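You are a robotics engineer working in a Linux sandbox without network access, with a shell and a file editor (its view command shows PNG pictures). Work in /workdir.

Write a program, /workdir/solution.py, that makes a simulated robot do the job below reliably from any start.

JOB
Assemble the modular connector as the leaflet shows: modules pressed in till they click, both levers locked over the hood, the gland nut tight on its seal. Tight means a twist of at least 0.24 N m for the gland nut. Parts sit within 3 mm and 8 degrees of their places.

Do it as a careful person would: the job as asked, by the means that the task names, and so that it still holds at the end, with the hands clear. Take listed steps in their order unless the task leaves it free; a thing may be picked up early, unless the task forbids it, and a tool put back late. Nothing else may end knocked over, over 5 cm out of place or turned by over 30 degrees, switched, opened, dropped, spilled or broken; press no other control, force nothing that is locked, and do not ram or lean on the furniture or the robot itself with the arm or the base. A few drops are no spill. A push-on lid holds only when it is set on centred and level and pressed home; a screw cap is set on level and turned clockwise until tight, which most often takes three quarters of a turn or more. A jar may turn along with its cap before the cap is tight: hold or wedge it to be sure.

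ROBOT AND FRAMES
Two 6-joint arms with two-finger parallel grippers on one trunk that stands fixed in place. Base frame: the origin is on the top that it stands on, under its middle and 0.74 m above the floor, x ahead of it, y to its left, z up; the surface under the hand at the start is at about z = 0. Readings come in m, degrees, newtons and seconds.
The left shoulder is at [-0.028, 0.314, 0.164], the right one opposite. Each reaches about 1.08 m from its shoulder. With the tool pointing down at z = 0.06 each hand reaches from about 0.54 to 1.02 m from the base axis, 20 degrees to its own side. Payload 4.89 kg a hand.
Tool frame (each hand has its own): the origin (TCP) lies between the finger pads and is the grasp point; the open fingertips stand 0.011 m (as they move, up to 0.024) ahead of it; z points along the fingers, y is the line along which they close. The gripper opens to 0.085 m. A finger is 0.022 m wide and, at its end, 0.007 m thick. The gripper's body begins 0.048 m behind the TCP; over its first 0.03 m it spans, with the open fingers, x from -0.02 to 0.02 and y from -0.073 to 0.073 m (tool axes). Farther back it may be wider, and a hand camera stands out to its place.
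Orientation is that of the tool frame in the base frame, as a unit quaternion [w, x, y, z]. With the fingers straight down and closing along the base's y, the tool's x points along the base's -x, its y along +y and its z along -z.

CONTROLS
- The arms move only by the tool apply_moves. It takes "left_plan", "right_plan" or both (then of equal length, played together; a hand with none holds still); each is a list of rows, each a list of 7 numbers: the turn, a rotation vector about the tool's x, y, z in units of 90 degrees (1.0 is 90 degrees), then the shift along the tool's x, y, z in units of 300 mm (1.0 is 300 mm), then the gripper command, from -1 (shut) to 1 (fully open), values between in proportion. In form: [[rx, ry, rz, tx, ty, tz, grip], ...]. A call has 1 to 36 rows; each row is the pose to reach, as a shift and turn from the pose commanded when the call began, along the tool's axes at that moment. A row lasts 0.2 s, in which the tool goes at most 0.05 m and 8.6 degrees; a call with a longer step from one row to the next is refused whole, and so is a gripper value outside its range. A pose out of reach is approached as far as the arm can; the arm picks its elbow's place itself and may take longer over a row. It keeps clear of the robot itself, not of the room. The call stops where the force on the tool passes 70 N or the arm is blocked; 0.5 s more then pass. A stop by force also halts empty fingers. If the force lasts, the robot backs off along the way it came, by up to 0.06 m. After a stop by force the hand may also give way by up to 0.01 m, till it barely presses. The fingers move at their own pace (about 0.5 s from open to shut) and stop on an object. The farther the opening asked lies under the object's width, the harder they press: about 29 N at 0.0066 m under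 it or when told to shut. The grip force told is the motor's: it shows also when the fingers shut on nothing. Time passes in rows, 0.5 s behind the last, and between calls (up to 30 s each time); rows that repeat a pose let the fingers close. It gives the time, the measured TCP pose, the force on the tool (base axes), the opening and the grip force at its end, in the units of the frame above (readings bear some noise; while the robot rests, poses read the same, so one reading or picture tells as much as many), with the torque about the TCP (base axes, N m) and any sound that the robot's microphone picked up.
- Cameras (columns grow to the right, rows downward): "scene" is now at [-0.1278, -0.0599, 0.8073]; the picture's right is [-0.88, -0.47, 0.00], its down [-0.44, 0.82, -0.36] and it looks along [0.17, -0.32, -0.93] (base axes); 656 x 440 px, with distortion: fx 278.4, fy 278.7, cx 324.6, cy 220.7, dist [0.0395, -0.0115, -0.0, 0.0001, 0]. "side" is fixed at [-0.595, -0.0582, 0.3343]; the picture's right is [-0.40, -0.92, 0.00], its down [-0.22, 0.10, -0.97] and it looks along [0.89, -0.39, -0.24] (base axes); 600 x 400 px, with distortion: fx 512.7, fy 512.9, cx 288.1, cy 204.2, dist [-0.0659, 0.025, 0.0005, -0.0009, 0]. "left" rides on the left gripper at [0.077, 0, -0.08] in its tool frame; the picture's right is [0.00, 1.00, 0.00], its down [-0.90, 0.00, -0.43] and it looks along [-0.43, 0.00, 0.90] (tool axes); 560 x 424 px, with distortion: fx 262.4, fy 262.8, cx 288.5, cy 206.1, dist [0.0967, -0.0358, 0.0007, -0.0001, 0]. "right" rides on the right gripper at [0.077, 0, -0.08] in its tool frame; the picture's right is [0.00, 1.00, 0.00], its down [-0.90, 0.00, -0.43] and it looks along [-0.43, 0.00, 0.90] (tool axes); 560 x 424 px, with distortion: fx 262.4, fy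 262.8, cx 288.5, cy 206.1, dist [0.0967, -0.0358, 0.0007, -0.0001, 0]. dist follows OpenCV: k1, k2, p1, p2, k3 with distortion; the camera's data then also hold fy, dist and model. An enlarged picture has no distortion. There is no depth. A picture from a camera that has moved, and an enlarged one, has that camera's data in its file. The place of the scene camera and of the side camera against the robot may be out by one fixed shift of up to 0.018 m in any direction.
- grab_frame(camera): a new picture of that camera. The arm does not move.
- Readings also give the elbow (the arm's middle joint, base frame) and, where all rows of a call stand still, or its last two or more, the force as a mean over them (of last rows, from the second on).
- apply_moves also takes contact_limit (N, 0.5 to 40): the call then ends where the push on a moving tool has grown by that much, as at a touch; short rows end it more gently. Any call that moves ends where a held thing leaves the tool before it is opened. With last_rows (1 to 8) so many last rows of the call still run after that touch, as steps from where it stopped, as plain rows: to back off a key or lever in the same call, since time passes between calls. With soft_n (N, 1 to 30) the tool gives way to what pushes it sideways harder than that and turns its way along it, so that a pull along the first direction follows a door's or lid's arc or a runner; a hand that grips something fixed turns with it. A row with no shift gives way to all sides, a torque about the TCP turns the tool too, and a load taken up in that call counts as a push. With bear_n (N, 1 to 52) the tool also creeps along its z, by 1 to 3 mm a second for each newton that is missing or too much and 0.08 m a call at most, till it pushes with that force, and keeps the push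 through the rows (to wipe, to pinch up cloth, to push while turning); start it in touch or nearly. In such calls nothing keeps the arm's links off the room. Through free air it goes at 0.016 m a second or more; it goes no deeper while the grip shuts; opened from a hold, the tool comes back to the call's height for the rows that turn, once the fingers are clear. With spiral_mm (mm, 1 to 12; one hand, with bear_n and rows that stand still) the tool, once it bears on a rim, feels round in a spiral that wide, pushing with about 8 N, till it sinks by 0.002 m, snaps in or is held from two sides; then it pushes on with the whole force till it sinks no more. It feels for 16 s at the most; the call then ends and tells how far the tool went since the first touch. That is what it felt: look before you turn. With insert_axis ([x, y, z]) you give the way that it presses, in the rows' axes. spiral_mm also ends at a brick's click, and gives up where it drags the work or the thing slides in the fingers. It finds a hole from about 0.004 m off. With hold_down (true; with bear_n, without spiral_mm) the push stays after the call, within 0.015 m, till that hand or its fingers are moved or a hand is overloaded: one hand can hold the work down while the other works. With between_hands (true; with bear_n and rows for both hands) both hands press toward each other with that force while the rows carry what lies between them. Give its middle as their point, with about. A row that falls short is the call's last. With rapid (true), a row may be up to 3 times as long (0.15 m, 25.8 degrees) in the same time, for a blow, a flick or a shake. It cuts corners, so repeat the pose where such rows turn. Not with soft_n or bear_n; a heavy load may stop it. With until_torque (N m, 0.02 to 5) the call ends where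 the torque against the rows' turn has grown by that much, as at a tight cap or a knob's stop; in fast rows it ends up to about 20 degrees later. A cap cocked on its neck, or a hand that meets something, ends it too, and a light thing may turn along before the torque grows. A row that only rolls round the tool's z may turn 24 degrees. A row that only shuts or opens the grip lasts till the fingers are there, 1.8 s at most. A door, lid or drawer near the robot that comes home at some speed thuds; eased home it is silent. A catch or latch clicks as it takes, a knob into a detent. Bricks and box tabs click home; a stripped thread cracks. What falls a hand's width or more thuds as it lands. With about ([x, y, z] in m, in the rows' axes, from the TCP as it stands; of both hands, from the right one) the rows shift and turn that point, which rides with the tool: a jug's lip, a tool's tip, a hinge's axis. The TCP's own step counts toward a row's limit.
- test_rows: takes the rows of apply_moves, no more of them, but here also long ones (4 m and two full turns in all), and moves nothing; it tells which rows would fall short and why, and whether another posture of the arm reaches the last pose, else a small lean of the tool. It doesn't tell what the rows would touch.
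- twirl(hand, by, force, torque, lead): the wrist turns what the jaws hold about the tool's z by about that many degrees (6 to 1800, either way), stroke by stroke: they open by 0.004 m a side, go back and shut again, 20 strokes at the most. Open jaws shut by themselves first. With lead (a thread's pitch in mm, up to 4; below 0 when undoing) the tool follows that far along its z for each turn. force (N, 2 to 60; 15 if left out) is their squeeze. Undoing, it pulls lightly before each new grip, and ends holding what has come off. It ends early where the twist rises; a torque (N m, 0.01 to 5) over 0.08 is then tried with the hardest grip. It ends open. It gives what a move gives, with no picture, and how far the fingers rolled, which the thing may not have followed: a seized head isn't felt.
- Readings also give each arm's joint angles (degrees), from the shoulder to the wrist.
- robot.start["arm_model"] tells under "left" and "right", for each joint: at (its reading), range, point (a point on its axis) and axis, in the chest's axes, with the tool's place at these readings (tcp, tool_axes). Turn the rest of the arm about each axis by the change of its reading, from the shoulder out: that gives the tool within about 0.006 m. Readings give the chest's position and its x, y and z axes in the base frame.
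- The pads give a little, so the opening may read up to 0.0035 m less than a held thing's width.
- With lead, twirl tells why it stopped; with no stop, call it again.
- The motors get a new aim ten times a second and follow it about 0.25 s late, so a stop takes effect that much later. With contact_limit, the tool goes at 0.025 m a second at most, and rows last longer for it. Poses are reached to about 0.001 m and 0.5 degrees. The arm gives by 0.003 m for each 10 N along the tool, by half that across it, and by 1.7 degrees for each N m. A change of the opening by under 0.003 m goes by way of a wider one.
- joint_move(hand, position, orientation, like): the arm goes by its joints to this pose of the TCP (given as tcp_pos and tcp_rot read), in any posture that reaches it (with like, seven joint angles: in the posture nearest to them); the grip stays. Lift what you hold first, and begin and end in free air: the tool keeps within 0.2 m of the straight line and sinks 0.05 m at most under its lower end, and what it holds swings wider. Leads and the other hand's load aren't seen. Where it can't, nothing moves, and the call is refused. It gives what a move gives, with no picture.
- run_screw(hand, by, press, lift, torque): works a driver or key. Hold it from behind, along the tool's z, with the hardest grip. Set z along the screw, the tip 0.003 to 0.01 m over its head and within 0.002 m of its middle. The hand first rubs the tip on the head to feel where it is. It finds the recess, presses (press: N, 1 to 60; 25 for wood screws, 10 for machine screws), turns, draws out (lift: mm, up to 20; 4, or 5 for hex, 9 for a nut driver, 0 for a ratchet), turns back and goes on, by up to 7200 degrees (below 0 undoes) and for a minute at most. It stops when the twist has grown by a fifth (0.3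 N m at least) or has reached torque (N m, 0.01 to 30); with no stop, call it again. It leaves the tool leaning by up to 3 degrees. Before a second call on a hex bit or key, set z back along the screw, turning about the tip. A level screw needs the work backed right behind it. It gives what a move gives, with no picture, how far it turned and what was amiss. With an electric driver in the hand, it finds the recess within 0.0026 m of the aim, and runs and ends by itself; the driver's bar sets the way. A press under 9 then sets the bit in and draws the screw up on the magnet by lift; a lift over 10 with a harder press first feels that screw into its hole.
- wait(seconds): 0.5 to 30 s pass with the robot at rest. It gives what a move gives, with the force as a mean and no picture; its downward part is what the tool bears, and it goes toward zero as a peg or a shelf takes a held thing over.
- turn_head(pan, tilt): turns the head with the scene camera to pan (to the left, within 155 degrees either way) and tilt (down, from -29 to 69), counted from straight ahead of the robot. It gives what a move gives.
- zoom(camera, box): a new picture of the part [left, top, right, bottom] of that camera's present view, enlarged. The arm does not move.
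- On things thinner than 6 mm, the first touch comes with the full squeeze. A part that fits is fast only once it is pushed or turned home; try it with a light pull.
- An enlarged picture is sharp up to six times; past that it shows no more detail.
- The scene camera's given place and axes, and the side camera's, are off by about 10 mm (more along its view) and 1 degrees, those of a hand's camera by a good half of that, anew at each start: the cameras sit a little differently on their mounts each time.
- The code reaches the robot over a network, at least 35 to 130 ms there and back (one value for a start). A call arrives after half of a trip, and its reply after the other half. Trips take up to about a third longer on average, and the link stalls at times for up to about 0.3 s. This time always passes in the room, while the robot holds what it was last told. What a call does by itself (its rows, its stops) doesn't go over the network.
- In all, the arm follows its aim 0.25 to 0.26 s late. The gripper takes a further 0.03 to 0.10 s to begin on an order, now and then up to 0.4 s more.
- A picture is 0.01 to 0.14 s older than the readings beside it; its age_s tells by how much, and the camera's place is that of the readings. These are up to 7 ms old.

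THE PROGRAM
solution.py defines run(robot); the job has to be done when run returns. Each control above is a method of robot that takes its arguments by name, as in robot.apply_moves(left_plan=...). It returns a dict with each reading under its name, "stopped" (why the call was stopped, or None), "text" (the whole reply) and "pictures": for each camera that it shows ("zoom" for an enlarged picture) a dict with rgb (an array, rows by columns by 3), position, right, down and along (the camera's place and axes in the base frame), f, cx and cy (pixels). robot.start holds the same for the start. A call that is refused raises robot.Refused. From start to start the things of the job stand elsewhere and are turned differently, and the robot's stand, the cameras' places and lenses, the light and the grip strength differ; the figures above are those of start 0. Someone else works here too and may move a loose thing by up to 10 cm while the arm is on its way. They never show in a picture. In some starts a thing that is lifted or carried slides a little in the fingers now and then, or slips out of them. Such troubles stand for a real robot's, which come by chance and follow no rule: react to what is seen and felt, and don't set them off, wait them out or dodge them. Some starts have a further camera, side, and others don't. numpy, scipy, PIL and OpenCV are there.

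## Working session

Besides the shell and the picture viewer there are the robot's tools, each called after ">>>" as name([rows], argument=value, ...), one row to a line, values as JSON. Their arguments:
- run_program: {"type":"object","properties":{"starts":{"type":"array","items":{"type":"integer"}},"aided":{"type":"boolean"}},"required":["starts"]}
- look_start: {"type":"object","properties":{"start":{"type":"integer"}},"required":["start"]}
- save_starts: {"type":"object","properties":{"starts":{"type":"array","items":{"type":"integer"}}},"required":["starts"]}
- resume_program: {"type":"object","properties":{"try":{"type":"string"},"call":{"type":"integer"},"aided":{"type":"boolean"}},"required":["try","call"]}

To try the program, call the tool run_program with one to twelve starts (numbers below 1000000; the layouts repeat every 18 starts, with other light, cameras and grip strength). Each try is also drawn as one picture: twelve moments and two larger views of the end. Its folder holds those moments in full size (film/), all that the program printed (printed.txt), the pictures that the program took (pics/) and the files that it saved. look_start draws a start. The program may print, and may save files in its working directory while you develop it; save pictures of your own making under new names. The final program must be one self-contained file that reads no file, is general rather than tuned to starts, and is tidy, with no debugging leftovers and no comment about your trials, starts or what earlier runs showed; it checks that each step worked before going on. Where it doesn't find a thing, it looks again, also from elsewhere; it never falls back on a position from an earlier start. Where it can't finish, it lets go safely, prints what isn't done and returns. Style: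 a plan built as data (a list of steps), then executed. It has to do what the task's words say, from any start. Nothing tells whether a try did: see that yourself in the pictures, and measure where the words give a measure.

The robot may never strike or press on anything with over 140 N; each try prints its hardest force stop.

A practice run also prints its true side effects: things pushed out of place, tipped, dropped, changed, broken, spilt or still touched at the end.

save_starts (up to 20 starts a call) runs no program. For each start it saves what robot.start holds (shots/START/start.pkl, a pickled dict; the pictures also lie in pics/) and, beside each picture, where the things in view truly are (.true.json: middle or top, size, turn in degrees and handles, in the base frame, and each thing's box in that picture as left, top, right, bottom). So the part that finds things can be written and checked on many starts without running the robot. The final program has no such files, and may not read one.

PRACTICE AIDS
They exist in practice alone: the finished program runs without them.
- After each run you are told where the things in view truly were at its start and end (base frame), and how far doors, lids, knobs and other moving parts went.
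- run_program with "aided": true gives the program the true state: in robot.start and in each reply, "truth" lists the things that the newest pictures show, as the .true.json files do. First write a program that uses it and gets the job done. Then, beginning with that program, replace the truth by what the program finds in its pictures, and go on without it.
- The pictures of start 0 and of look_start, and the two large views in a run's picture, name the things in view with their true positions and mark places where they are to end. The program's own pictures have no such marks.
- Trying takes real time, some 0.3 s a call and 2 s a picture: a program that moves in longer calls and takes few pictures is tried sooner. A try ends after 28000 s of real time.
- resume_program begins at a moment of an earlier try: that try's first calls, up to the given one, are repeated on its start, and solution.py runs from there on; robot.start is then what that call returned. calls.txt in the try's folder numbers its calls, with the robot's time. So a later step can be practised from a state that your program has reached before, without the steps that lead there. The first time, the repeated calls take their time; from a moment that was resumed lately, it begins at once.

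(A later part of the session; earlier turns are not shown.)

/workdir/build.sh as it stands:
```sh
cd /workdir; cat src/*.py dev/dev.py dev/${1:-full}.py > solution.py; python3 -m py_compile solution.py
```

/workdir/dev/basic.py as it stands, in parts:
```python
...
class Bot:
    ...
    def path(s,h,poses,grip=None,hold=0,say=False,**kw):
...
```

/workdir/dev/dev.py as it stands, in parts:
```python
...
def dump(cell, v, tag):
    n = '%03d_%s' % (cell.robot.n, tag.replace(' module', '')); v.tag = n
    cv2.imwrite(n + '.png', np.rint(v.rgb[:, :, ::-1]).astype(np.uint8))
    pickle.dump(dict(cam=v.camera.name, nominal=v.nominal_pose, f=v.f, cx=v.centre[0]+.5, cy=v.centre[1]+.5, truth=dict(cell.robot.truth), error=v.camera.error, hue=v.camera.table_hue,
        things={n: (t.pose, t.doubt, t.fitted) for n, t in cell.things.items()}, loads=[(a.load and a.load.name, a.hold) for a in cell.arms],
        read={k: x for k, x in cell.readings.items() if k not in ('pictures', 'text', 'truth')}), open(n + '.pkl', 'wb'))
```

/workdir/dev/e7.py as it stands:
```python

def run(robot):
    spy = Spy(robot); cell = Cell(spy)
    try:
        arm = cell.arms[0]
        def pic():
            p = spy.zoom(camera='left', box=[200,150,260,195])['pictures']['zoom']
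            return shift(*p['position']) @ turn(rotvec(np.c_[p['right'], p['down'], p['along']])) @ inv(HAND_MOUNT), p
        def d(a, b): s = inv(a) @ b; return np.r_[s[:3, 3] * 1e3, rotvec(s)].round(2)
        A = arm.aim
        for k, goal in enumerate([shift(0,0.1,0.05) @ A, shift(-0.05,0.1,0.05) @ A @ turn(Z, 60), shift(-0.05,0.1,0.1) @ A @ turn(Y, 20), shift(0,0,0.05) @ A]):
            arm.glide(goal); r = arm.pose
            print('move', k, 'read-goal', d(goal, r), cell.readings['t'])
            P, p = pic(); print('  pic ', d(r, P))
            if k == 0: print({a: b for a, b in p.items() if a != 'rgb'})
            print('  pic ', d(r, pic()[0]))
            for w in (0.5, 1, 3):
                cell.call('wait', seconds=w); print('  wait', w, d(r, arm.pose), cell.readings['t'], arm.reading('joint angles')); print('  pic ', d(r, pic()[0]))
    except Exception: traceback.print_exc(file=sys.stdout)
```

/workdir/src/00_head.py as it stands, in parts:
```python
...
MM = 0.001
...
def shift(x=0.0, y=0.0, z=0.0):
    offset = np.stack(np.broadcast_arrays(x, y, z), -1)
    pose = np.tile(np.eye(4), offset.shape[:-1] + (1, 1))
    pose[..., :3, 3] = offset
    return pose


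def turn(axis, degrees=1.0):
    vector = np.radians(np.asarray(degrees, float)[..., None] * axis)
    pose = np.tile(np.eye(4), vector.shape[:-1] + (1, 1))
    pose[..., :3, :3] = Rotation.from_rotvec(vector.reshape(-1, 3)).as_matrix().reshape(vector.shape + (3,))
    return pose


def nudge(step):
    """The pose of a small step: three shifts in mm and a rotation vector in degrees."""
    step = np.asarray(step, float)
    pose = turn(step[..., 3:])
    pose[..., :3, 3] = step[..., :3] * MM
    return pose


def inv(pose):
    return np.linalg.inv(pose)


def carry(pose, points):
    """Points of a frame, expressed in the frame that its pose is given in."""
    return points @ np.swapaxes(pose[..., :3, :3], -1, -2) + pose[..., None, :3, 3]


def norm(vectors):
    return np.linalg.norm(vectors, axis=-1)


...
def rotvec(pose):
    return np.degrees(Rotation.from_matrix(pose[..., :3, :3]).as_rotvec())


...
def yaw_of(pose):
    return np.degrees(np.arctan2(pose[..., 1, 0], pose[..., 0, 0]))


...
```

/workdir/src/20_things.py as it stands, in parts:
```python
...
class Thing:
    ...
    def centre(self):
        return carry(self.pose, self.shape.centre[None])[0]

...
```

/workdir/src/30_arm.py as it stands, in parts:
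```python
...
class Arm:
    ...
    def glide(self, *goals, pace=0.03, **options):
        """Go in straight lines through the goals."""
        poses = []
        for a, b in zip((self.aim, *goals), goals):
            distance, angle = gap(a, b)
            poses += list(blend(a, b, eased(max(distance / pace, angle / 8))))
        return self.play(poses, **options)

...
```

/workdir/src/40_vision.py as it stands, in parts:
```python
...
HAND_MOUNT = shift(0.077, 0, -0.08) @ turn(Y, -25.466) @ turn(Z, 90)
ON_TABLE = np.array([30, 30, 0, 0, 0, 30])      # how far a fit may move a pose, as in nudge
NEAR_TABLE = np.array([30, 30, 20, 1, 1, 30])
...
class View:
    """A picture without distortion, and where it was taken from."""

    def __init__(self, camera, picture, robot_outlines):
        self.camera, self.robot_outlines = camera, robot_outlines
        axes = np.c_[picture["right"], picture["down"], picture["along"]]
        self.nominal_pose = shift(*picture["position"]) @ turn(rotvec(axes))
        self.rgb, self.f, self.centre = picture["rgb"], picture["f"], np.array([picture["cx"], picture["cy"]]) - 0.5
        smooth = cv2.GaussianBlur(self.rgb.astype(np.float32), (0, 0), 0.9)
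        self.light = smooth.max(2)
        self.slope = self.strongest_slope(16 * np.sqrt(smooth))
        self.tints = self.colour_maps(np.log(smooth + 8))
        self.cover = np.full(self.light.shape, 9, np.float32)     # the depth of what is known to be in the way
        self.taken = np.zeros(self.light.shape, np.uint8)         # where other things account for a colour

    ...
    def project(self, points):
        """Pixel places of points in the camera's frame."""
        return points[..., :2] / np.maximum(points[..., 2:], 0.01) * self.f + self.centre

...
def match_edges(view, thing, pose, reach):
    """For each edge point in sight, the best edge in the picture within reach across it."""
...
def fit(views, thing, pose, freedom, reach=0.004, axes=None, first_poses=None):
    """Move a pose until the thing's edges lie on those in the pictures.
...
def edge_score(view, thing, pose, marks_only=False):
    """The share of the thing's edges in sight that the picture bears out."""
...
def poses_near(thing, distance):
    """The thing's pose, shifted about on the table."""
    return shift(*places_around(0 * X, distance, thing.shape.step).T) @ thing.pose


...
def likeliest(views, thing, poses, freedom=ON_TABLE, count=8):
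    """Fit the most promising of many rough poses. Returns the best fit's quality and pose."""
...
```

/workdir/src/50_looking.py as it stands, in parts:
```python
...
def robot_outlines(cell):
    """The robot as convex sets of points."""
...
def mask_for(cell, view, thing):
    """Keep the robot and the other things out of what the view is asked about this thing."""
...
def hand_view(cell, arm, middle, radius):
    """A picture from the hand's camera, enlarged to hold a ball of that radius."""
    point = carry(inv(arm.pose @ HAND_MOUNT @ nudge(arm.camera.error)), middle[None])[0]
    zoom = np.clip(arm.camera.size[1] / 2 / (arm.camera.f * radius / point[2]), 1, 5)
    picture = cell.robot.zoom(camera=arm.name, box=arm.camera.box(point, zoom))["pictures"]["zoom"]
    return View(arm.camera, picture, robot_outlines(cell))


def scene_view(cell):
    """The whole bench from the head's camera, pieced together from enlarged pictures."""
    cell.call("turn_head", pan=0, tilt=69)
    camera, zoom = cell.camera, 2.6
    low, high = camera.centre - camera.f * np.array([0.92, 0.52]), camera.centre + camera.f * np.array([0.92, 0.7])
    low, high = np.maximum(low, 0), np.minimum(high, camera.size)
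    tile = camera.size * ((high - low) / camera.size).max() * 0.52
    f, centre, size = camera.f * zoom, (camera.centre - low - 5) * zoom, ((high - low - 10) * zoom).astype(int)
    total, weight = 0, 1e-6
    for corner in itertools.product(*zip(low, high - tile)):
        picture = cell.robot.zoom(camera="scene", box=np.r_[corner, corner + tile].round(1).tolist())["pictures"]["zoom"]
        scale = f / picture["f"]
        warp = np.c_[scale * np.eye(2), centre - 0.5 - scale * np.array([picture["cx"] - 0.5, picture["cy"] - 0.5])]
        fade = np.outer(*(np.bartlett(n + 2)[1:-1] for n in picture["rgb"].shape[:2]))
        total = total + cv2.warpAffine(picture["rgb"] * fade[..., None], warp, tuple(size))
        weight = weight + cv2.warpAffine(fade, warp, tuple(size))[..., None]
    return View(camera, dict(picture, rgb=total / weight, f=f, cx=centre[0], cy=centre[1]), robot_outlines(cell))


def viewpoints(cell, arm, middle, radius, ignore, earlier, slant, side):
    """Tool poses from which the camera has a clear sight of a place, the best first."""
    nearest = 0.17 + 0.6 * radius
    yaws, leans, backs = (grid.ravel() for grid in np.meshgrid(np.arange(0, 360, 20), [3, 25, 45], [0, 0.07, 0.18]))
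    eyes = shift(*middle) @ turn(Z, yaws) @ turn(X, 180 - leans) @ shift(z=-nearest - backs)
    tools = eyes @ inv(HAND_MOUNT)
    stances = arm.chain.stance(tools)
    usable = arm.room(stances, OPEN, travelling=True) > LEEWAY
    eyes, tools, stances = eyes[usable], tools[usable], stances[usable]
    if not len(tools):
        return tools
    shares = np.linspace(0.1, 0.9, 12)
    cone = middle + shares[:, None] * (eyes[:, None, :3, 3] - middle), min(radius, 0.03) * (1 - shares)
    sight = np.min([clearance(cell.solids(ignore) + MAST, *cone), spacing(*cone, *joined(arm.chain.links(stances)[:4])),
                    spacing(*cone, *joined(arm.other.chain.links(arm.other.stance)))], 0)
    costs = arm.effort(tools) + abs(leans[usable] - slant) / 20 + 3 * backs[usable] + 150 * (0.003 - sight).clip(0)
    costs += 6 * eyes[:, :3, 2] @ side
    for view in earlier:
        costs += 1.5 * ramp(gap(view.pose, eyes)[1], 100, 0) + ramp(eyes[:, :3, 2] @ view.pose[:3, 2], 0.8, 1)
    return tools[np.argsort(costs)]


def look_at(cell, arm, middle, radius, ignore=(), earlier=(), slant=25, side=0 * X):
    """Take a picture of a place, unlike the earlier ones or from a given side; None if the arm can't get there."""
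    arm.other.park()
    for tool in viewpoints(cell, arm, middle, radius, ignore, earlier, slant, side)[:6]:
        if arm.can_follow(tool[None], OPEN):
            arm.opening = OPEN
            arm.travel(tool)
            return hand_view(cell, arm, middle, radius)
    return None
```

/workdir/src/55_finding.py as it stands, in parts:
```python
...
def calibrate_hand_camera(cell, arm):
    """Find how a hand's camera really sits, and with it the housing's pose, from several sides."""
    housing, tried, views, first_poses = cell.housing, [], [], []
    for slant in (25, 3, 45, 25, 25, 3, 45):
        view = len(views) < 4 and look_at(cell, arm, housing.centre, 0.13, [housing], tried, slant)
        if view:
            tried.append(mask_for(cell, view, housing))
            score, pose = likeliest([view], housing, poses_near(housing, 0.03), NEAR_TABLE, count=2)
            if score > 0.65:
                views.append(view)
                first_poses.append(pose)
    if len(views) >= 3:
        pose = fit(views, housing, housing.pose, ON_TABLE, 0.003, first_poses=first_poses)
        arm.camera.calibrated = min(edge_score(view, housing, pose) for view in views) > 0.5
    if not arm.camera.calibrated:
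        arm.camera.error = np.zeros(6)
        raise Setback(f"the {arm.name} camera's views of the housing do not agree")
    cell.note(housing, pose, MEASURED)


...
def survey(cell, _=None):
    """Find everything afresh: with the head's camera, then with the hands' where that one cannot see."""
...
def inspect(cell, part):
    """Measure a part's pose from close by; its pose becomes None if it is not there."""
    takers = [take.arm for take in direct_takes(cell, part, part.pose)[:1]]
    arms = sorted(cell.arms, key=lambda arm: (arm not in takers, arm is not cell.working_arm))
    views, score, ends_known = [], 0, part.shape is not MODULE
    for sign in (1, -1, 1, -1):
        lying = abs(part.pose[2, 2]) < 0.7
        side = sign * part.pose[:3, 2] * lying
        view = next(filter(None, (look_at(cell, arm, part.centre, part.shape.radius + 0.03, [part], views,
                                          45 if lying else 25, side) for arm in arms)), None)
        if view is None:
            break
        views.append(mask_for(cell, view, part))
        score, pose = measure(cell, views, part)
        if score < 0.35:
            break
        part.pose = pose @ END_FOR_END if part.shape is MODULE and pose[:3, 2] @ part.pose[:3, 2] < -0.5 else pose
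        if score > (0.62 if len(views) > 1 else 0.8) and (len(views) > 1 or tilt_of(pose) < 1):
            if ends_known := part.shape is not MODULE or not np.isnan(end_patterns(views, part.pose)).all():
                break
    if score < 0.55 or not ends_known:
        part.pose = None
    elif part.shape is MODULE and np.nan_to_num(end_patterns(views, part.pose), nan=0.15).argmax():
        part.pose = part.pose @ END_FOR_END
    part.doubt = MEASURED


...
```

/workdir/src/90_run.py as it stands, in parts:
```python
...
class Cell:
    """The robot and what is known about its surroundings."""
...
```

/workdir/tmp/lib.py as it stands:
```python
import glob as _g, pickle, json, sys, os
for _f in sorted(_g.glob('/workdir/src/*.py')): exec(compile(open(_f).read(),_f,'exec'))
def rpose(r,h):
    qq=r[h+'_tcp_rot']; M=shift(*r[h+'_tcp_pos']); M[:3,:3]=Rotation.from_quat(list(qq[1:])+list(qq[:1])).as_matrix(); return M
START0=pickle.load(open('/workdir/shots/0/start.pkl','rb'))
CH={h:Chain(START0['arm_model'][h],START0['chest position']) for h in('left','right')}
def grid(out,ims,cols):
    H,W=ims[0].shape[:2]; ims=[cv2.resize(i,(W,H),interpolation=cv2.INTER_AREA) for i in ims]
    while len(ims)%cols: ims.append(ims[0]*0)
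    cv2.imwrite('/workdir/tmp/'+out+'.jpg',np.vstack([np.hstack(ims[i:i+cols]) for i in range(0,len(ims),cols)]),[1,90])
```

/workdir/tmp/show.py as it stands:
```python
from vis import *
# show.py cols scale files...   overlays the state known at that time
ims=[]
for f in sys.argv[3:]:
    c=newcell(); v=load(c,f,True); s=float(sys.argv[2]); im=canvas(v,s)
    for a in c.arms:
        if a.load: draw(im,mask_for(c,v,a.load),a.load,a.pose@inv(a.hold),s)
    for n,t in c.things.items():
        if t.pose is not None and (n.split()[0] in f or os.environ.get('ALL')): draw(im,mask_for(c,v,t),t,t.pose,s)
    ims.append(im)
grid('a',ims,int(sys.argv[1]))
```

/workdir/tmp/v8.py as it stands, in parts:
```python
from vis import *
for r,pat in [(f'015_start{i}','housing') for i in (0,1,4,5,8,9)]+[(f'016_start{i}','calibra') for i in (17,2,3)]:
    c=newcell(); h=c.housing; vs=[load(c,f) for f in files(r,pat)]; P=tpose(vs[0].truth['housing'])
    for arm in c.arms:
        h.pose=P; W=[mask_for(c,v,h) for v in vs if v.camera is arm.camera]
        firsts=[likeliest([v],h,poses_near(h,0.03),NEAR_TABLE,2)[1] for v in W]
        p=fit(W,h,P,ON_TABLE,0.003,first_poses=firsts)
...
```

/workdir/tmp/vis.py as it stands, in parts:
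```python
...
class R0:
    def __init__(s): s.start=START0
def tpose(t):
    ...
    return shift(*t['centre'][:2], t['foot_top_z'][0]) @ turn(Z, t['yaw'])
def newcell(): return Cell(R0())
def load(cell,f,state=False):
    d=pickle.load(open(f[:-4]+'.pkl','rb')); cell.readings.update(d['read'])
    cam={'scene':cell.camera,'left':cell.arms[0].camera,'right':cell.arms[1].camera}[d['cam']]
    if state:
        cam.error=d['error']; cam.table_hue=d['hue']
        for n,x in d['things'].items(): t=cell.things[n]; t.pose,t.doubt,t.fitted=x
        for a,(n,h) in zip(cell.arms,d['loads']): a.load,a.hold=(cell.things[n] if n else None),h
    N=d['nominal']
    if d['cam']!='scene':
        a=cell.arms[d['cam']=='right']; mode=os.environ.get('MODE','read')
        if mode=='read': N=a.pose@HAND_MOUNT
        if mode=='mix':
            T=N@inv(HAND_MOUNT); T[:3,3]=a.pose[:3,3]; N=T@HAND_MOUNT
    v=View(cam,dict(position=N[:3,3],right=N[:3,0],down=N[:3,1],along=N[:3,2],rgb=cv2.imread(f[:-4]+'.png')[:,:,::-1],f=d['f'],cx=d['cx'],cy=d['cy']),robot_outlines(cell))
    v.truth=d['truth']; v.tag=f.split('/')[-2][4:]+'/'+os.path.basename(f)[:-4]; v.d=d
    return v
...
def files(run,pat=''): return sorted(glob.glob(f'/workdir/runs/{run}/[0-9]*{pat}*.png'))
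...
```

```bash
cd /workdir && python3 - <<'EOF'
import re
p='src/40_vision.py'; s=open(p).read()
s=s.replace('''    def __init__(self, camera, picture, robot_outlines):
        self.camera, self.robot_outlines = camera, robot_outlines
        axes = np.c_[picture["right"], picture["down"], picture["along"]]
        self.nominal_pose = shift(*picture["position"]) @ turn(rotvec(axes))
''','''    def __init__(self, camera, picture, nominal_pose, robot_outlines):
        self.camera, self.nominal_pose, self.robot_outlines = camera, nominal_pose, robot_outlines
''')
open(p,'w').write(s)
p='src/50_looking.py'; s=open(p).read()
s=s.replace('return View(arm.camera, picture, robot_outlines(cell))','return View(arm.camera, picture, arm.pose @ HAND_MOUNT, robot_outlines(cell))')
s=s.replace('''    return View(camera, dict(picture, rgb=total / weight, f=f, cx=centre[0], cy=centre[1]), robot_outlines(cell))''',
'''    pose = shift(*picture["position"]) @ turn(rotvec(np.c_[picture["right"], picture["down"], picture["along"]]))
    return View(camera, dict(rgb=total / weight, f=f, cx=centre[0], cy=centre[1]), pose, robot_outlines(cell))''')
s=s.replace('def viewpoints(cell, arm, middle, radius, ignore, earlier, slant, side):','def viewpoints(cell, arm, middle, radius, ignore=(), earlier=(), slant=25, side=0 * X, off_centre=0.0):')
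s=s.replace('@ shift(z=-nearest - backs)','@ shift(off_centre, 0, -nearest - backs)')
s=s.replace('''def look_at(cell, arm, middle, radius, ignore=(), earlier=(), slant=25, side=0 * X):
    """Take a picture of a place, unlike the earlier ones or from a given side; None if the arm can't get there."""''','''def look_at(cell, arm, middle, radius, **wishes):
    """Take a picture of a place; None if the arm can't get there."""''')
s=s.replace('viewpoints(cell, arm, middle, radius, ignore, earlier, slant, side)[:6]','viewpoints(cell, arm, middle, radius, **wishes)[:6]')
s=s.replace('"""Tool poses from which the camera has a clear sight of a place, the best first."""','"""Tool poses with a clear sight of a place, the best first: unlike the earlier views, or from a given side."""')
open(p,'w').write(s)
p='src/55_finding.py'; s=open(p).read()
s=s.replace('''    for slant in (25, 3, 45, 25, 25, 3, 45):
        view = len(views) < 4 and look_at(cell, arm, housing.centre, 0.13, [housing], tried, slant)
''','''    for off_centre, slant in ((0, 25), (0.08, 25), (-0.08, 25), (0, 3), (0, 45), (0.05, 3), (-0.05, 45), (0, 25)):
        view = len(views) < 5 and look_at(cell, arm, housing.centre, 0.13, ignore=[housing], earlier=tried,
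                                          slant=slant, off_centre=off_centre)
''')
s=s.replace('''look_at(cell, arm, part.centre, part.shape.radius + 0.03, [part], views,
                                          45 if lying else 25, side)''','''look_at(cell, arm, part.centre, part.shape.radius + 0.03, ignore=[part],
                                          earlier=views, slant=45 if lying else 25, side=side)''')
open(p,'w').write(s)
p='tmp/vis.py'; s=open(p).read()
s=s.replace("dict(position=N[:3,3],right=N[:3,0],down=N[:3,1],along=N[:3,2],rgb","dict(rgb").replace("cy=d['cy']),robot_outlines","cy=d['cy']),N,robot_outlines")
open(p,'w').write(s)
EOF
cat dev/full.py > dev/e7.py; cat >> dev/e7.py <<'EOF'

def _run(spy):
    cell = Cell(spy)
    survey(cell)
    arm = cell.working_arm
    def d(a, b): return np.r_[(b - a)[:3, 3] * 1e3, rotvec(inv(a) @ b)].round(2)
    arm.track = lambda goal, restart: setattr(arm, 'aim', goal)
    for dz in (0, 0, 1, 1, 1, 3, 3, 3, 10, 10, -10, -10, 30, -30):
        goal = shift(z=dz * MM) @ arm.aim
        arm.glide(goal); print('move', dz, d(goal, arm.pose))
EOF
bash build.sh e7
```

```text
(no output)
```

>>> run_program(starts=[0,4,8], aided=true)

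```text
start 0: the program ran to its end; ended at 140 s after 63 calls; force stops 0; side effects: none; picture: runs/018_start0/film.png
truly, at the start (base frame, m): connector housing middle [0.205, -0.29, 0.024], turned -45.0 degrees; connector hood middle [0.396, -0.389, 0.037], turned -142.0 degrees; gland seal middle [0.26, -0.583, 0.011], turned -137.0 degrees; grey power module middle [0.175, -0.149, 0.021], turned -45.0 degrees; orange signal module middle [0.159, -0.092, 0.021], turned 76.0 degrees; green data module middle [-0.02, -0.081, 0.021], turned -124.0 degrees; blue air module middle [0.028, -0.264, 0.024], turned -86.0 degrees; gland nut middle [0.301, -0.426, 0.011], turned -110.0 degrees; leaflet middle [0.426, -0.093, 0.133], turned -37.0 degrees; right locking lever middle [0.247, -0.332, 0.026], turned to 50.0 degrees (shut 0.0, open 50.0)
truly, at the end (base frame, m): connector housing middle [0.205, -0.29, 0.024], turned -45.0 degrees; connector hood middle [0.396, -0.389, 0.037], turned -142.0 degrees; gland seal middle [0.26, -0.583, 0.011], turned -137.0 degrees; grey power module middle [0.175, -0.149, 0.021], turned -45.0 degrees; orange signal module middle [0.159, -0.092, 0.021], turned 76.0 degrees; green data module middle [-0.02, -0.081, 0.021], turned -124.0 degrees; blue air module middle [0.028, -0.264, 0.024], turned -86.0 degrees; gland nut middle [0.301, -0.426, 0.011], turned -110.0 degrees; module board middle [-0.061, -0.207, 0.009], turned -63.0 degrees; left locking lever middle [0.163, -0.248, 0.026], turned to 50.0 degrees (shut 0.0, open 50.0); right locking lever middle [0.247, -0.332, 0.026], turned to 50.0 degrees (shut 0.0, open 50.0)
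truly, parts that move: right locking lever turns from 0 (shut) to 50 (open) degrees: 50 at the start, 50 to 50 on the way, 50 at the end; left locking lever turns from 0 (shut) to 50 (open) degrees: 50 at the start, 50 to 50 on the way, 50 at the end
real 74 cpu 8

start 4: the program ran to its end; ended at 132 s after 62 calls; force stops 0; side effects: none; picture: runs/018_start4/film.png
truly, at the start (base frame, m): connector housing middle [0.135, 0.238, 0.024], turned -134.0 degrees; connector hood middle [-0.073, 0.144, 0.037], turned 56.0 degrees; gland seal middle [0.086, 0.045, 0.011], turned 120.0 degrees; grey power module middle [0.217, 0.349, 0.021], turned -154.0 degrees; orange signal module middle [0.515, 0.418, 0.021], turned 127.0 degrees; green data module middle [0.288, 0.491, 0.021], turned -158.0 degrees; blue air module middle [0.281, 0.292, 0.021], turned -136.0 degrees; gland nut middle [0.21, 0.111, 0.011], turned 105.0 degrees; leaflet middle [0.466, 0.066, 0.133], turned -136.0 degrees; module board middle [0.311, 0.424, 0.009], turned -135.0 degrees; left locking lever middle [0.177, 0.281, 0.026], turned to 50.0 degrees (shut 0.0, open 50.0)
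truly, at the end (base frame, m): connector housing middle [0.135, 0.238, 0.024], turned -134.0 degrees; connector hood middle [-0.073, 0.144, 0.037], turned 56.0 degrees; gland seal middle [0.086, 0.045, 0.011], turned 120.0 degrees; grey power module middle [0.217, 0.349, 0.021], turned -154.0 degrees; orange signal module middle [0.515, 0.418, 0.021], turned 127.0 degrees; green data module middle [0.288, 0.491, 0.021], turned -158.0 degrees; blue air module middle [0.281, 0.292, 0.021], turned -136.0 degrees; gland nut middle [0.21, 0.111, 0.011], turned 105.0 degrees; right locking lever middle [0.094, 0.195, 0.026], turned to 50.0 degrees (shut 0.0, open 50.0); left locking lever middle [0.177, 0.281, 0.026], turned to 50.0 degrees (shut 0.0, open 50.0); module board middle [0.311, 0.424, 0.009], turned -135.0 degrees; leaflet middle [0.466, 0.066, 0.133], turned -136.0 degrees
truly, parts that move: left locking lever turns from 0 (shut) to 50 (open) degrees: 50 at the start, 50 to 50 on the way, 50 at the end; right locking lever turns from 0 (shut) to 50 (open) degrees: 50 at the start, 50 to 50 on the way, 50 at the end
real 71 cpu 8

start 8: the program ran to its end; ended at 122 s after 61 calls; force stops 0; side effects: none; picture: runs/018_start8/film.png
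truly, at the start (base frame, m): connector housing middle [0.183, 0.045, 0.024], turned 99.0 degrees; connector hood middle [0.034, 0.1, 0.037], turned -18.0 degrees; gland seal middle [0.105, 0.183, 0.011], turned 37.0 degrees; grey power module middle [0.353, -0.053, 0.021], turned -133.0 degrees; orange signal module middle [0.366, -0.164, 0.021], turned 56.0 degrees; green data module middle [0.252, -0.287, 0.021], turned 89.0 degrees; blue air module middle [0.336, 0.003, 0.021], turned 167.0 degrees; gland nut middle [0.38, 0.243, 0.011], turned -173.0 degrees
truly, at the end (base frame, m): connector housing middle [0.183, 0.045, 0.024], turned 99.0 degrees; connector hood middle [0.034, 0.1, 0.037], turned -18.0 degrees; gland seal middle [0.105, 0.183, 0.011], turned 37.0 degrees; grey power module middle [0.353, -0.053, 0.021], turned -133.0 degrees; orange signal module middle [0.366, -0.164, 0.021], turned 56.0 degrees; green data module middle [0.252, -0.287, 0.021], turned 89.0 degrees; blue air module middle [0.336, 0.003, 0.021], turned 167.0 degrees; gland nut middle [0.38, 0.243, 0.011], turned -173.0 degrees; left locking lever middle [0.192, -0.014, 0.026], turned to 50.0 degrees (shut 0.0, open 50.0); right locking lever middle [0.174, 0.104, 0.026], turned to 50.0 degrees (shut 0.0, open 50.0); module board middle [0.18, -0.17, 0.009], turned 90.0 degrees; leaflet middle [-0.166, 0.072, 0.133], turned 88.0 degrees
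truly, parts that move: left locking lever turns from 0 (shut) to 50 (open) degrees: 50 at the start, 50 to 50 on the way, 50 at the end; right locking lever turns from 0 (shut) to 50 (open) degrees: 50 at the start, 50 to 50 on the way, 50 at the end
real 71 cpu 11
```

```bash
cd /workdir && grep move runs/018_start0/log.txt; cd tmp; sed -i "s/^for r,pat in .*/for r,pat in [(f'018_start{i}','calibra') for i in (0,4,8)]:/" v8.py; OMP_NUM_THREADS=1 python3 v8.py;  MODE=mix OMP_NUM_THREADS=1 python3 v8.py
```

```text
move 0 [ 0.36 -0.59 -0.87  0.08 -0.06  0.16]
move 0 [ 0.26 -0.59 -0.87  0.08 -0.06  0.16]
move 1 [ 0.26 -0.49 -0.87  0.08 -0.06  0.16]
move 1 [ 0.36 -0.49 -0.77  0.08 -0.06  0.16]
move 1 [ 0.26 -0.29 -0.87  0.08 -0.06  0.16]
move 3 [ 0.26 -0.49 -2.17  0.08 -0.06  0.16]
move 3 [-0.34 -0.59 -1.27  0.08 -0.06  0.16]
move 3 [-0.24  0.11 -0.97  0.08 -0.06  0.16]
move 10 [-0.04 -0.19 -0.77  0.08 -0.06  0.16]
move 10 [-0.14 -0.19 -1.27  0.08 -0.06  0.16]
move -10 [ 0.06  0.71 -0.87  0.08 -0.06  0.16]
move -10 [ 0.06 -0.39 -1.47  0.08 -0.06  0.16]
move 30 [ 0.86 -0.59 -2.17  0.08 -0.06  0.16]
move -30 [-0.14  0.01 -0.67  0.08 -0.06  0.16]
start0 l [-1.7  1.9  2.8 -0.1  0.5 -0.1] [ 205.1 -289.7] -45.0 rms [0.19 0.14 0.46 0.06] [25, 25, 25, 3, 45]
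start0 r [-3.   1.   1.3  0.1  0.5  0. ] [ 205.  -289.8] -45.0 rms [0.27 0.3  0.31 0.09] [25, 25, 25, 3, 45]
start4 l [-6.6  5.8 -4.9  0.4  0.3 -0.2] [135.4 237.9] -133.48 rms [0.55 0.33 0.51 0.06] [24, 25, 24, 3, 45]
start4 r [ 1.6 -5.4 -7.2 -0.2 -0.2 -0.2] [135.4 238. ] -133.65 rms [0.38 0.14 0.41 0.07] [25, 25, 25, 3, 45]
start8 l [-0.1  4.4  1.   0.  -0.3 -0.4] [183.2  44.8] 98.86 rms [0.23 0.22 0.4  0.07] [25, 25, 25, 25, 45]
start8 r [  1.1   1.8 -10.3   0.2  -0.4  -0. ] [183.1  45. ] 98.81 rms [0.4  0.22 0.28 0.03] [25, 25, 25, 3, 45]
start0 l [-1.7  1.9  2.8 -0.1  0.5 -0.1] [ 205.1 -289.7] -45.0 rms [0.19 0.14 0.46 0.06] [25, 25, 25, 3, 45]
start0 r [-3.   1.   1.3  0.1  0.5  0. ] [ 205.  -289.8] -45.0 rms [0.27 0.3  0.31 0.09] [25, 25, 25, 3, 45]
start4 l [-6.6  5.8 -4.9  0.4  0.3 -0.2] [135.4 237.9] -133.48 rms [0.55 0.33 0.51 0.06] [24, 25, 24, 3, 45]
start4 r [ 1.6 -5.4 -7.2 -0.2 -0.2 -0.2] [135.4 238. ] -133.65 rms [0.38 0.14 0.41 0.07] [25, 25, 25, 3, 45]
start8 l [-0.1  4.4  1.   0.  -0.3 -0.4] [183.2  44.8] 98.86 rms [0.23 0.22 0.4  0.07] [25, 25, 25, 25, 45]
start8 r [  1.1   1.8 -10.3   0.2  -0.4  -0. ] [183.1  45. ] 98.81 rms [0.4  0.22 0.28 0.03] [25, 25, 25, 3, 45]
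```

```bash
cd /workdir/tmp && ls ../runs/016_start17/*confirm_h*png ../runs/016_start2/*confirm_h*png ../runs/016_start3/*confirm_h*png | sed 's/.*016_//' | tr '\n' ' '; OMP_NUM_THREADS=1 python3 show.py 3 1 ../runs/016_start17/{059,129,155,167,291}*.png ../runs/016_start3/112*confirm_h*.png
```

```text
start17/059_confirm_housing.png start17/082_confirm_housing.png start17/106_confirm_housing.png start17/129_confirm_housing.png start17/149_confirm_hood.png start17/155_confirm_housing.png start17/167_confirm_housing.png start17/182_confirm_housing.png start17/197_confirm_housing.png start17/204_confirm_housing.png start17/291_confirm_housing.png start2/085_confirm_housing.png start2/107_confirm_housing.png start2/123_confirm_housing.png start2/145_confirm_housing.png start2/164_confirm_housing.png start2/186_confirm_housing.png start2/227_confirm_housing.png start2/249_confirm_housing.png start2/262_confirm_hood.png start2/269_confirm_housing.png start2/292_confirm_hood.png start2/298_confirm_housing.png start2/328_confirm_hood.png start3/112_confirm_housing.png start3/133_confirm_housing.png start3/149_confirm_housing.png start3/172_confirm_housing.png 
```

View /workdir/tmp/a.jpg

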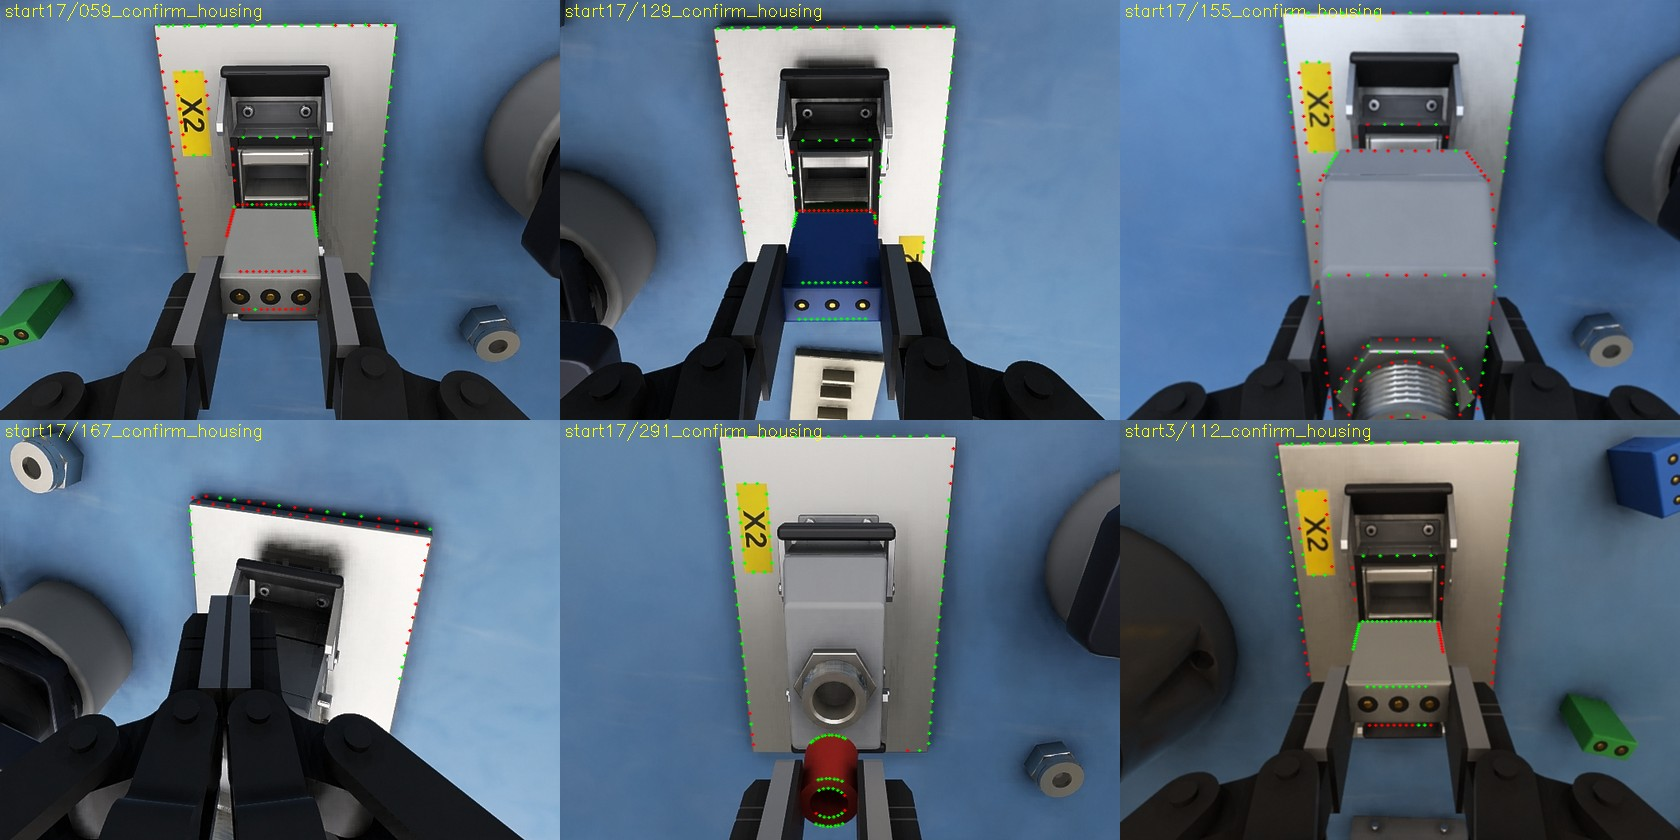

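```bash
cd /workdir/tmp && cat >> vis.py <<'EOF'
def recal(r):
    f=f'/workdir/tmp/cal_{r}.pkl'
    if not os.path.exists(f):
        c=newcell(); h=c.housing; vs=[load(c,x) for x in files(r,'calibra')]; P=tpose(vs[0].truth['housing']); out={}
        for arm in c.arms:
            h.pose=P; W=[mask_for(c,v,h) for v in vs if v.camera is arm.camera]
            firsts=[likeliest([v],h,poses_near(h,0.03),NEAR_TABLE,2)[1] for v in W]
            out['P']=fit(W,h,P,np.array([30,30,0,0,0,0.02]),0.003,first_poses=firsts); out[arm.name]=arm.camera.error
        pickle.dump(out,open(f,'wb'))
    return pickle.load(open(f,'rb'))
def state(f):
    c=newcell(); v=load(c,f,True); r=f.split('/')[-2]
    if r.startswith('016') and v.camera.name!='scene': v.camera.error=recal(r)[v.camera.name]
    v.camera.calibrated=True
    return c,v
EOF
sed -i 's/c=newcell(); v=load(c,f,True);/c,v=state(f);/' show.py
cat > v10.py <<'EOF'
from vis import *
for r in ('016_start17','016_start2','016_start3'):
    P=recal(r)['P']; print(r,P[:2,3]*1e3,yaw_of(P))
    for f in files(r,'confirm_hou'):
        c,v=state(f); h=c.housing; mask_for(c,v,h)
        p=fit([v],h,h.pose,ON_TABLE/10,0.005); q=fit([v],h,P,ON_TABLE/10,0.003); t=v.truth['housing']
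        print(' ',v.tag[-19:-16],v.camera.name[0],[l for l,_ in v.d['loads'] if l],p[:2,3]*1e3,round(yaw_of(p),2),round(edge_score(v,h,p),2),q[:2,3]*1e3,'true',t['centre'][:2],t['yaw'])
EOF
OMP_NUM_THREADS=1 python3 v10.py
```

```text
016_start17 [163.71  54.97] 97.00099678935301
  059 l ['grey module'] [163.51  55.47] 97.02 1.0 [163.51  55.47] true [0.164, 0.055] 97.0
  082 l ['orange module'] [163.36  55.5 ] 97.04 1.0 [163.36  55.51] true [0.164, 0.055] 97.0
  106 l ['green module'] [163.92  54.53] 97.06 0.99 [163.92  54.53] true [0.164, 0.055] 97.0
  129 l ['blue module'] [163.87  54.48] 96.98 0.81 [163.88  54.47] true [0.164, 0.055] 97.0
  155 r ['hood'] [163.77  54.88] 97.03 1.0 [163.77  54.88] true [0.164, 0.055] 97.0
  167 l [] [163.76  53.76] 96.83 0.98 [163.76  53.76] true [0.164, 0.055] 97.0
  182 l [] [163.62  53.68] 96.92 0.96 [163.62  53.69] true [0.164, 0.055] 97.0
  197 l [] [163.7   53.77] 96.92 0.94 [163.71  53.78] true [0.164, 0.055] 97.0
  204 l [] [164.24  55.12] 97.09 1.0 [164.24  55.12] true [0.164, 0.055] 97.0
  291 l ['seal'] [163.38  55.03] 97.07 1.0 [163.38  55.03] true [0.164, 0.055] 97.0
016_start2 [161.97 200.83] -90.00288799970318
  085 r ['grey module'] [162.41 200.45] -90.04 0.96 [162.41 200.45] true [0.162, 0.201] -90.0
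  107 r [] [162.29 200.93] -89.92 0.97 [162.29 200.93] true [0.162, 0.201] -90.0
  123 r ['orange module'] [162.08 200.81] -89.88 0.99 [162.08 200.81] true [0.162, 0.201] -90.0
  145 l [] [161.96 200.87] -90.08 0.98 [161.97 200.87] true [0.162, 0.201] -90.0
  164 r ['green module'] [161.87 200.84] -90.08 0.99 [161.87 200.84] true [0.162, 0.201] -90.0
  186 l [] [162.06 201.06] -90.04 0.97 [162.06 201.06] true [0.162, 0.201] -90.0
  227 r ['blue module'] [162.11 201.21] -90.02 0.99 [162.11 201.21] true [0.162, 0.201] -90.0
  249 l [] [161.45 200.73] -90.56 0.99 [161.45 200.74] true [0.161, 0.2] -91.0
  269 r ['hood'] [161.41 200.34] -90.53 0.97 [161.41 200.34] true [0.161, 0.2] -91.0
  298 r ['hood'] [161.45 200.42] -90.49 0.98 [161.45 200.42] true [0.161, 0.2] -91.0
016_start3 [204.22 307.98] -132.99599799547227
  112 r ['grey module'] [203.99 307.47] -132.93 0.99 [203.99 307.47] true [0.204, 0.308] -133.0
  133 r [] [204.59 308.57] -132.92 0.96 [204.59 308.57] true [0.204, 0.308] -133.0
  149 r ['orange module'] [204.49 308.27] -132.9 0.98 [204.49 308.27] true [0.204, 0.308] -133.0
  172 r ['green module'] [204.51 308.27] -132.98 0.98 [204.51 308.26] true [0.204, 0.308] -133.0
```

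```bash
cd /workdir/tmp && cat > v11.py <<'EOF'
from vis import *
import lib
from scipy.optimize import least_squares
# residuals per edge class, after calibration
res={}
for r in [f'018_start{i}' for i in (0,4,8)]+[f'016_start{i}' for i in (17,2,3)]:
    k=recal(r); c=newcell(); h=c.housing; h.pose=k['P']
    for f in files(r,'calibra'):
        v=load(c,f); v.camera.error=k[v.camera.name]; mask_for(c,v,h)
        m=match_edges(v,h,h.pose,0.0012); eye=(inv(h.pose)@v.pose)[:3,3]
        for p,e,w in zip(m.points,m.misses,m.weights):
            if w<0.15: continue
            e=e*norm(eye-p)/v.f*1e3; P=p*1e3
            if P[2]<9.5:
                ax=0 if abs(P[0])>94 else 1
                facing=(eye[ax]-p[ax])*np.sign(p[ax])/(eye[2]-p[2])
                key=('bot' if P[2]<1 else 'top','xy'[ax],round(facing*3)/3)
            elif P[2]<11: key=('label','x' if min(abs(P[0]+73),abs(P[0]+27.3))<.01 else 'y',round(P[0]) if min(abs(P[0]+73),abs(P[0]+27.3))<.01 else round(P[1]))
            else:
                ax=0 if abs(P[0])>46.9 else 1
                key=('gasket','xy'[ax],round((eye[ax]-p[ax])*np.sign(p[ax])/(eye[2]-p[2])*2)/2)
            # sign: outward in the plane
            o=np.zeros(3); cen=np.array([-.05,-.045,0]) if key[0]=='label' else 0*X; a='xy'.index(key[1]); o[a]=np.sign((p-cen)[a])*1e-3
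            i=np.flatnonzero((m.points==p).all(1))[0]; d=np.diff(v.project(carry(inv(v.pose)@h.pose,np.array([p,p+o]))),axis=0)[0]
            res.setdefault(key,[]).append(e*np.sign(d@m.normals[i]))
for k in sorted(res):
    if len(res[k])>25: print(k[0],k[1],round(k[2],1),len(res[k]),np.percentile(res[k],[20,50,80]))
EOF
OMP_NUM_THREADS=1 python3 v11.py; python3 - <<'EOF'
import cv2,glob,numpy as np
a=cv2.imread('/workdir/runs/016_start17/167_confirm_housing.png')[60:160,170:300]
fs=sorted(glob.glob('/workdir/runs/018_start0/*calibra*png'))
b=cv2.imread(fs[4]); c=cv2.imread(fs[9])
cv2.imwrite('/workdir/tmp/a.jpg',np.hstack([cv2.resize(a,(560,424),interpolation=cv2.INTER_CUBIC),b,c]))
EOF
```

```text
bot x 0.0 181 [-0.6  -0.38  0.09]
bot x 0.3 49 [-0.76 -0.32  0.11]
bot y 0.0 247 [-0.62 -0.08  0.67]
bot y 0.3 156 [-0.19  0.62  0.94]
gasket x -0.5 120 [-0.5  -0.02  0.44]
gasket x 0.0 182 [-0.3   0.01  0.26]
gasket x 0.5 101 [-0.37 -0.18  0.17]
gasket y -0.5 232 [-0.29  0.01  0.32]
gasket y 0.0 553 [-0.39 -0.11  0.27]
gasket y 0.5 201 [-0.2  -0.02  0.16]
gasket y 1.0 37 [0.02 0.28 0.33]
label x -73 80 [-0.7  -0.45 -0.19]
label x -27 91 [-0.39 -0.22  0.07]
label y -53 268 [-0.27 -0.01  0.25]
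label y -37 204 [-0.3  -0.16 -0.03]
top x -1.3 26 [0.18 0.24 0.36]
top x -1.0 76 [-0.08  0.1   0.51]
top x -0.7 315 [-0.27  0.    0.29]
top x -0.3 504 [-0.12  0.08  0.35]
top x 0.0 381 [-0.25 -0.04  0.27]
top x 0.3 92 [-0.18  0.08  0.36]
top y -1.0 76 [-0.03  0.21  0.36]
top y -0.7 378 [-0.2  -0.03  0.17]
top y -0.3 962 [-0.2  -0.07  0.06]
top y 0.0 538 [-0.17  0.02  0.37]
top y 0.3 276 [-0.08  0.1   0.3 ]
top y 0.7 92 [0.13 0.23 0.48]Traceback (most recent call last):
  File "<stdin>", line 5, in <module>
    return _nx.concatenate(arrs, 1, dtype=dtype, casting=casting)
           ~~~~~~~~~~~~~~~^^^^^^^^^^^^^^^^^^^^^^^^^^^^^^^^^^^^^^^
ValueError: all the input array dimensions except for the concatenation axis must match exactly, but along dimension 0, the array at index 0 has size 424 and the array at index 1 has size 420
```

View /workdir/tmp/a.jpg

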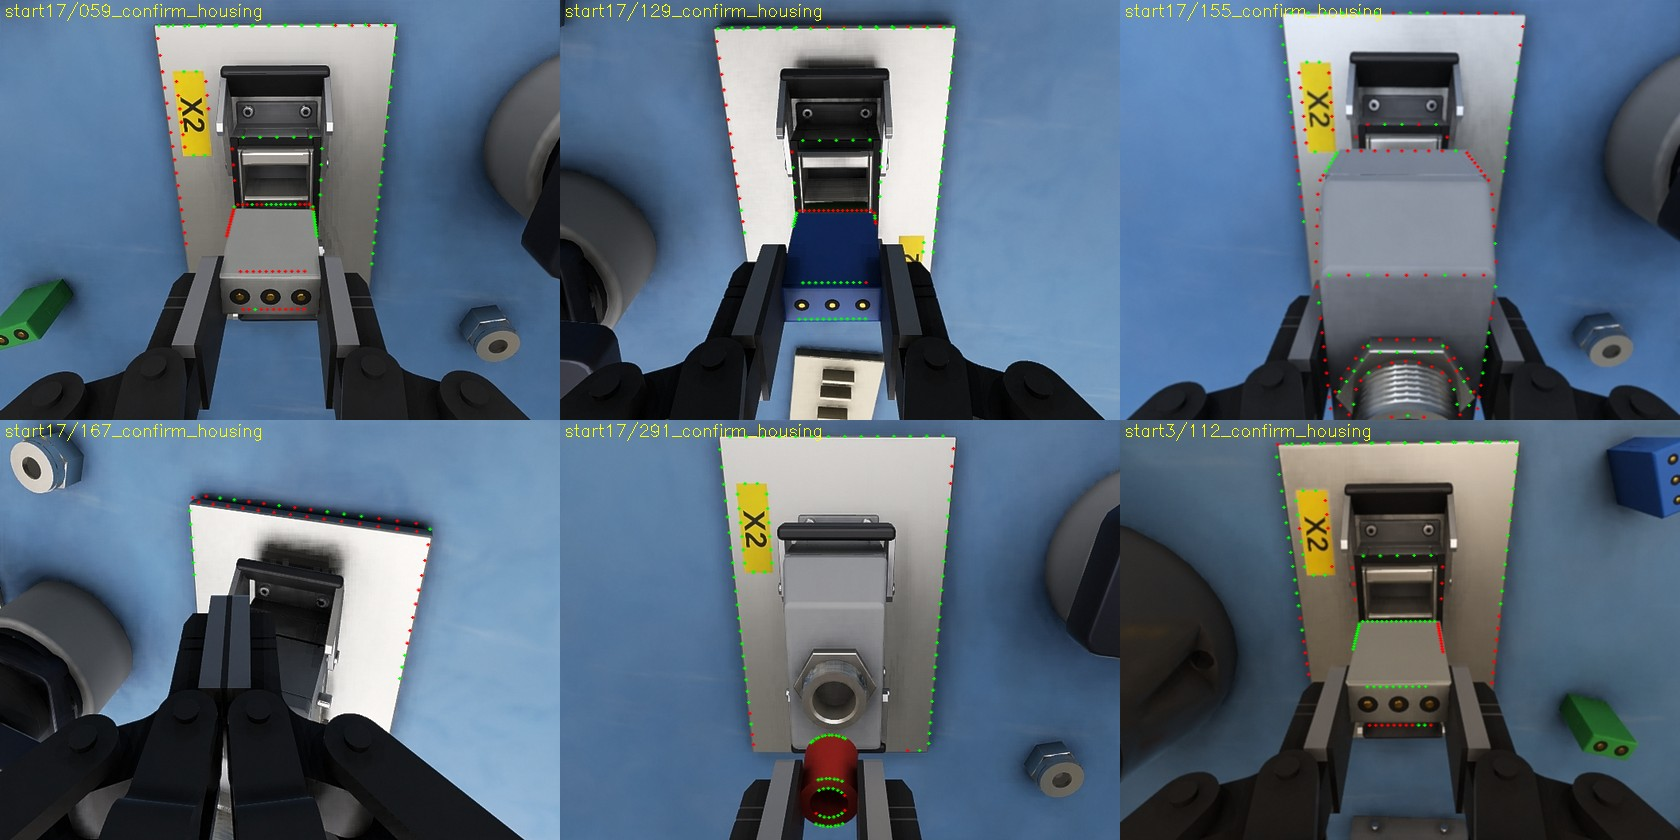

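```bash
cd /workdir/tmp && cat > v12.py <<'EOF'
from vis import *
from scipy.optimize import least_squares
runs=[f'018_start{i}' for i in (0,4,8)]+[f'016_start{i}' for i in (17,2,3)]
obs=[]; x0=[]
for i,r in enumerate(runs):
    k=recal(r); c=newcell(); h=c.housing; h.pose=k['P']; x0+=[0,0,0,*k['left'],0,*k['right'],0]
    for f in files(r,'calibra'):
        v=load(c,f); v.camera.error=k[v.camera.name]; mask_for(c,v,h)
        m=match_edges(v,h,h.pose,0.0012); obs.append((i,v.camera.name=='right',h.pose,m))
g0=np.array([94.6,59.5,9.2,94.6,59.5,-73,-27.3,-52.6,-37.3,47,21.5,39.6,0.])
def model(P,g):
    P=P*1e3; Q=P.copy()
    top=(P[:,2]>1)&(P[:,2]<9.5); bot=P[:,2]<=1; lab=(P[:,2]>10)&(P[:,2]<11); gas=P[:,2]>30
    Q[top]*=g[:3]/g0[:3]; Q[bot,:2]*=g[3:5]/g0[3:5]; Q[gas]*=g[9:12]/g0[9:12]
    Q[lab,0]=g[5]+(P[lab,0]-g0[5])*(g[6]-g[5])/(g0[6]-g0[5]); Q[lab,1]=g[7]+(P[lab,1]-g0[7])*(g[8]-g[7])/(g0[8]-g0[7])
    return Q*MM
def res(x,fs):
    g=x[-13:]; out=[]
    for i,a,P,m in obs:
        y=x[17*i:17*i+17]; e=y[3+7*a:10+7*a]; v=m.view
        pts=carry(inv(v.nominal_pose@nudge(e[:6]))@P@nudge([y[0],y[1],g[12],0,0,y[2]]),model(m.points,g))
        out.append((((v.project(pts)-v.centre)*(1+e[6]/100)+v.centre-m.places)*m.normals).sum(1)*np.sqrt(m.weights)*pts[:,2]/v.f*1e3)
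    y=x[:-13].reshape(-1,17)
    return np.r_[np.concatenate(out),y[:,[9,16]].ravel()*fs,(g-g0)*np.r_[np.full(12,0.05),ZW]]
for fs,ZW in ((100,100),(100,0.01),(0.1,100)):
    s=least_squares(res,np.r_[x0,g0],args=(fs,),loss='soft_l1',f_scale=0.2,max_nfev=25)
    print(fs,ZW,round(s.cost,1),s.x[-13:],'\n f%',s.x[:-13].reshape(-1,17)[:,[9,16]].ravel(),'\n dz',(s.x[:-13]-x0).reshape(-1,17)[:,[5,12]].ravel())
EOF
OMP_NUM_THREADS=1 python3 v12.py
```

```text
100 100 144.3 [ 94.52  59.4    9.23  94.13  59.53 -72.47 -27.47 -52.55 -37.4   46.88  21.41  39.65  -0.  ] 
 f% [-0. -0. -0.  0. -0.  0. -0. -0.  0.  0. -0. -0.] 
 dz [0.28 0.37 0.43 0.66 0.13 0.3  0.27 0.29 0.35 0.35 0.35 0.38]
100 0.01 144.2 [ 94.53  59.4    9.32  94.12  59.52 -72.49 -27.48 -52.56 -37.41  46.88  21.41  39.74  -0.13] 
 f% [-0. -0. -0.  0. -0.  0. -0. -0.  0.  0. -0. -0.] 
 dz [0.31 0.39 0.46 0.69 0.16 0.33 0.29 0.31 0.37 0.38 0.38 0.41]
0.1 100 141.7 [ 94.53  59.4    9.25  94.14  59.54 -72.47 -27.47 -52.55 -37.41  46.87  21.41  39.67  -0.  ] 
 f% [-0.23 -1.65 -0.09  0.82 -0.09  1.27 -0.49 -0.68  0.34  0.8  -0.81 -1.1 ] 
 dz [ 0.83  4.48  0.66 -1.47  0.32 -3.07  1.48  1.97 -0.53 -1.68  2.41  3.11]
```

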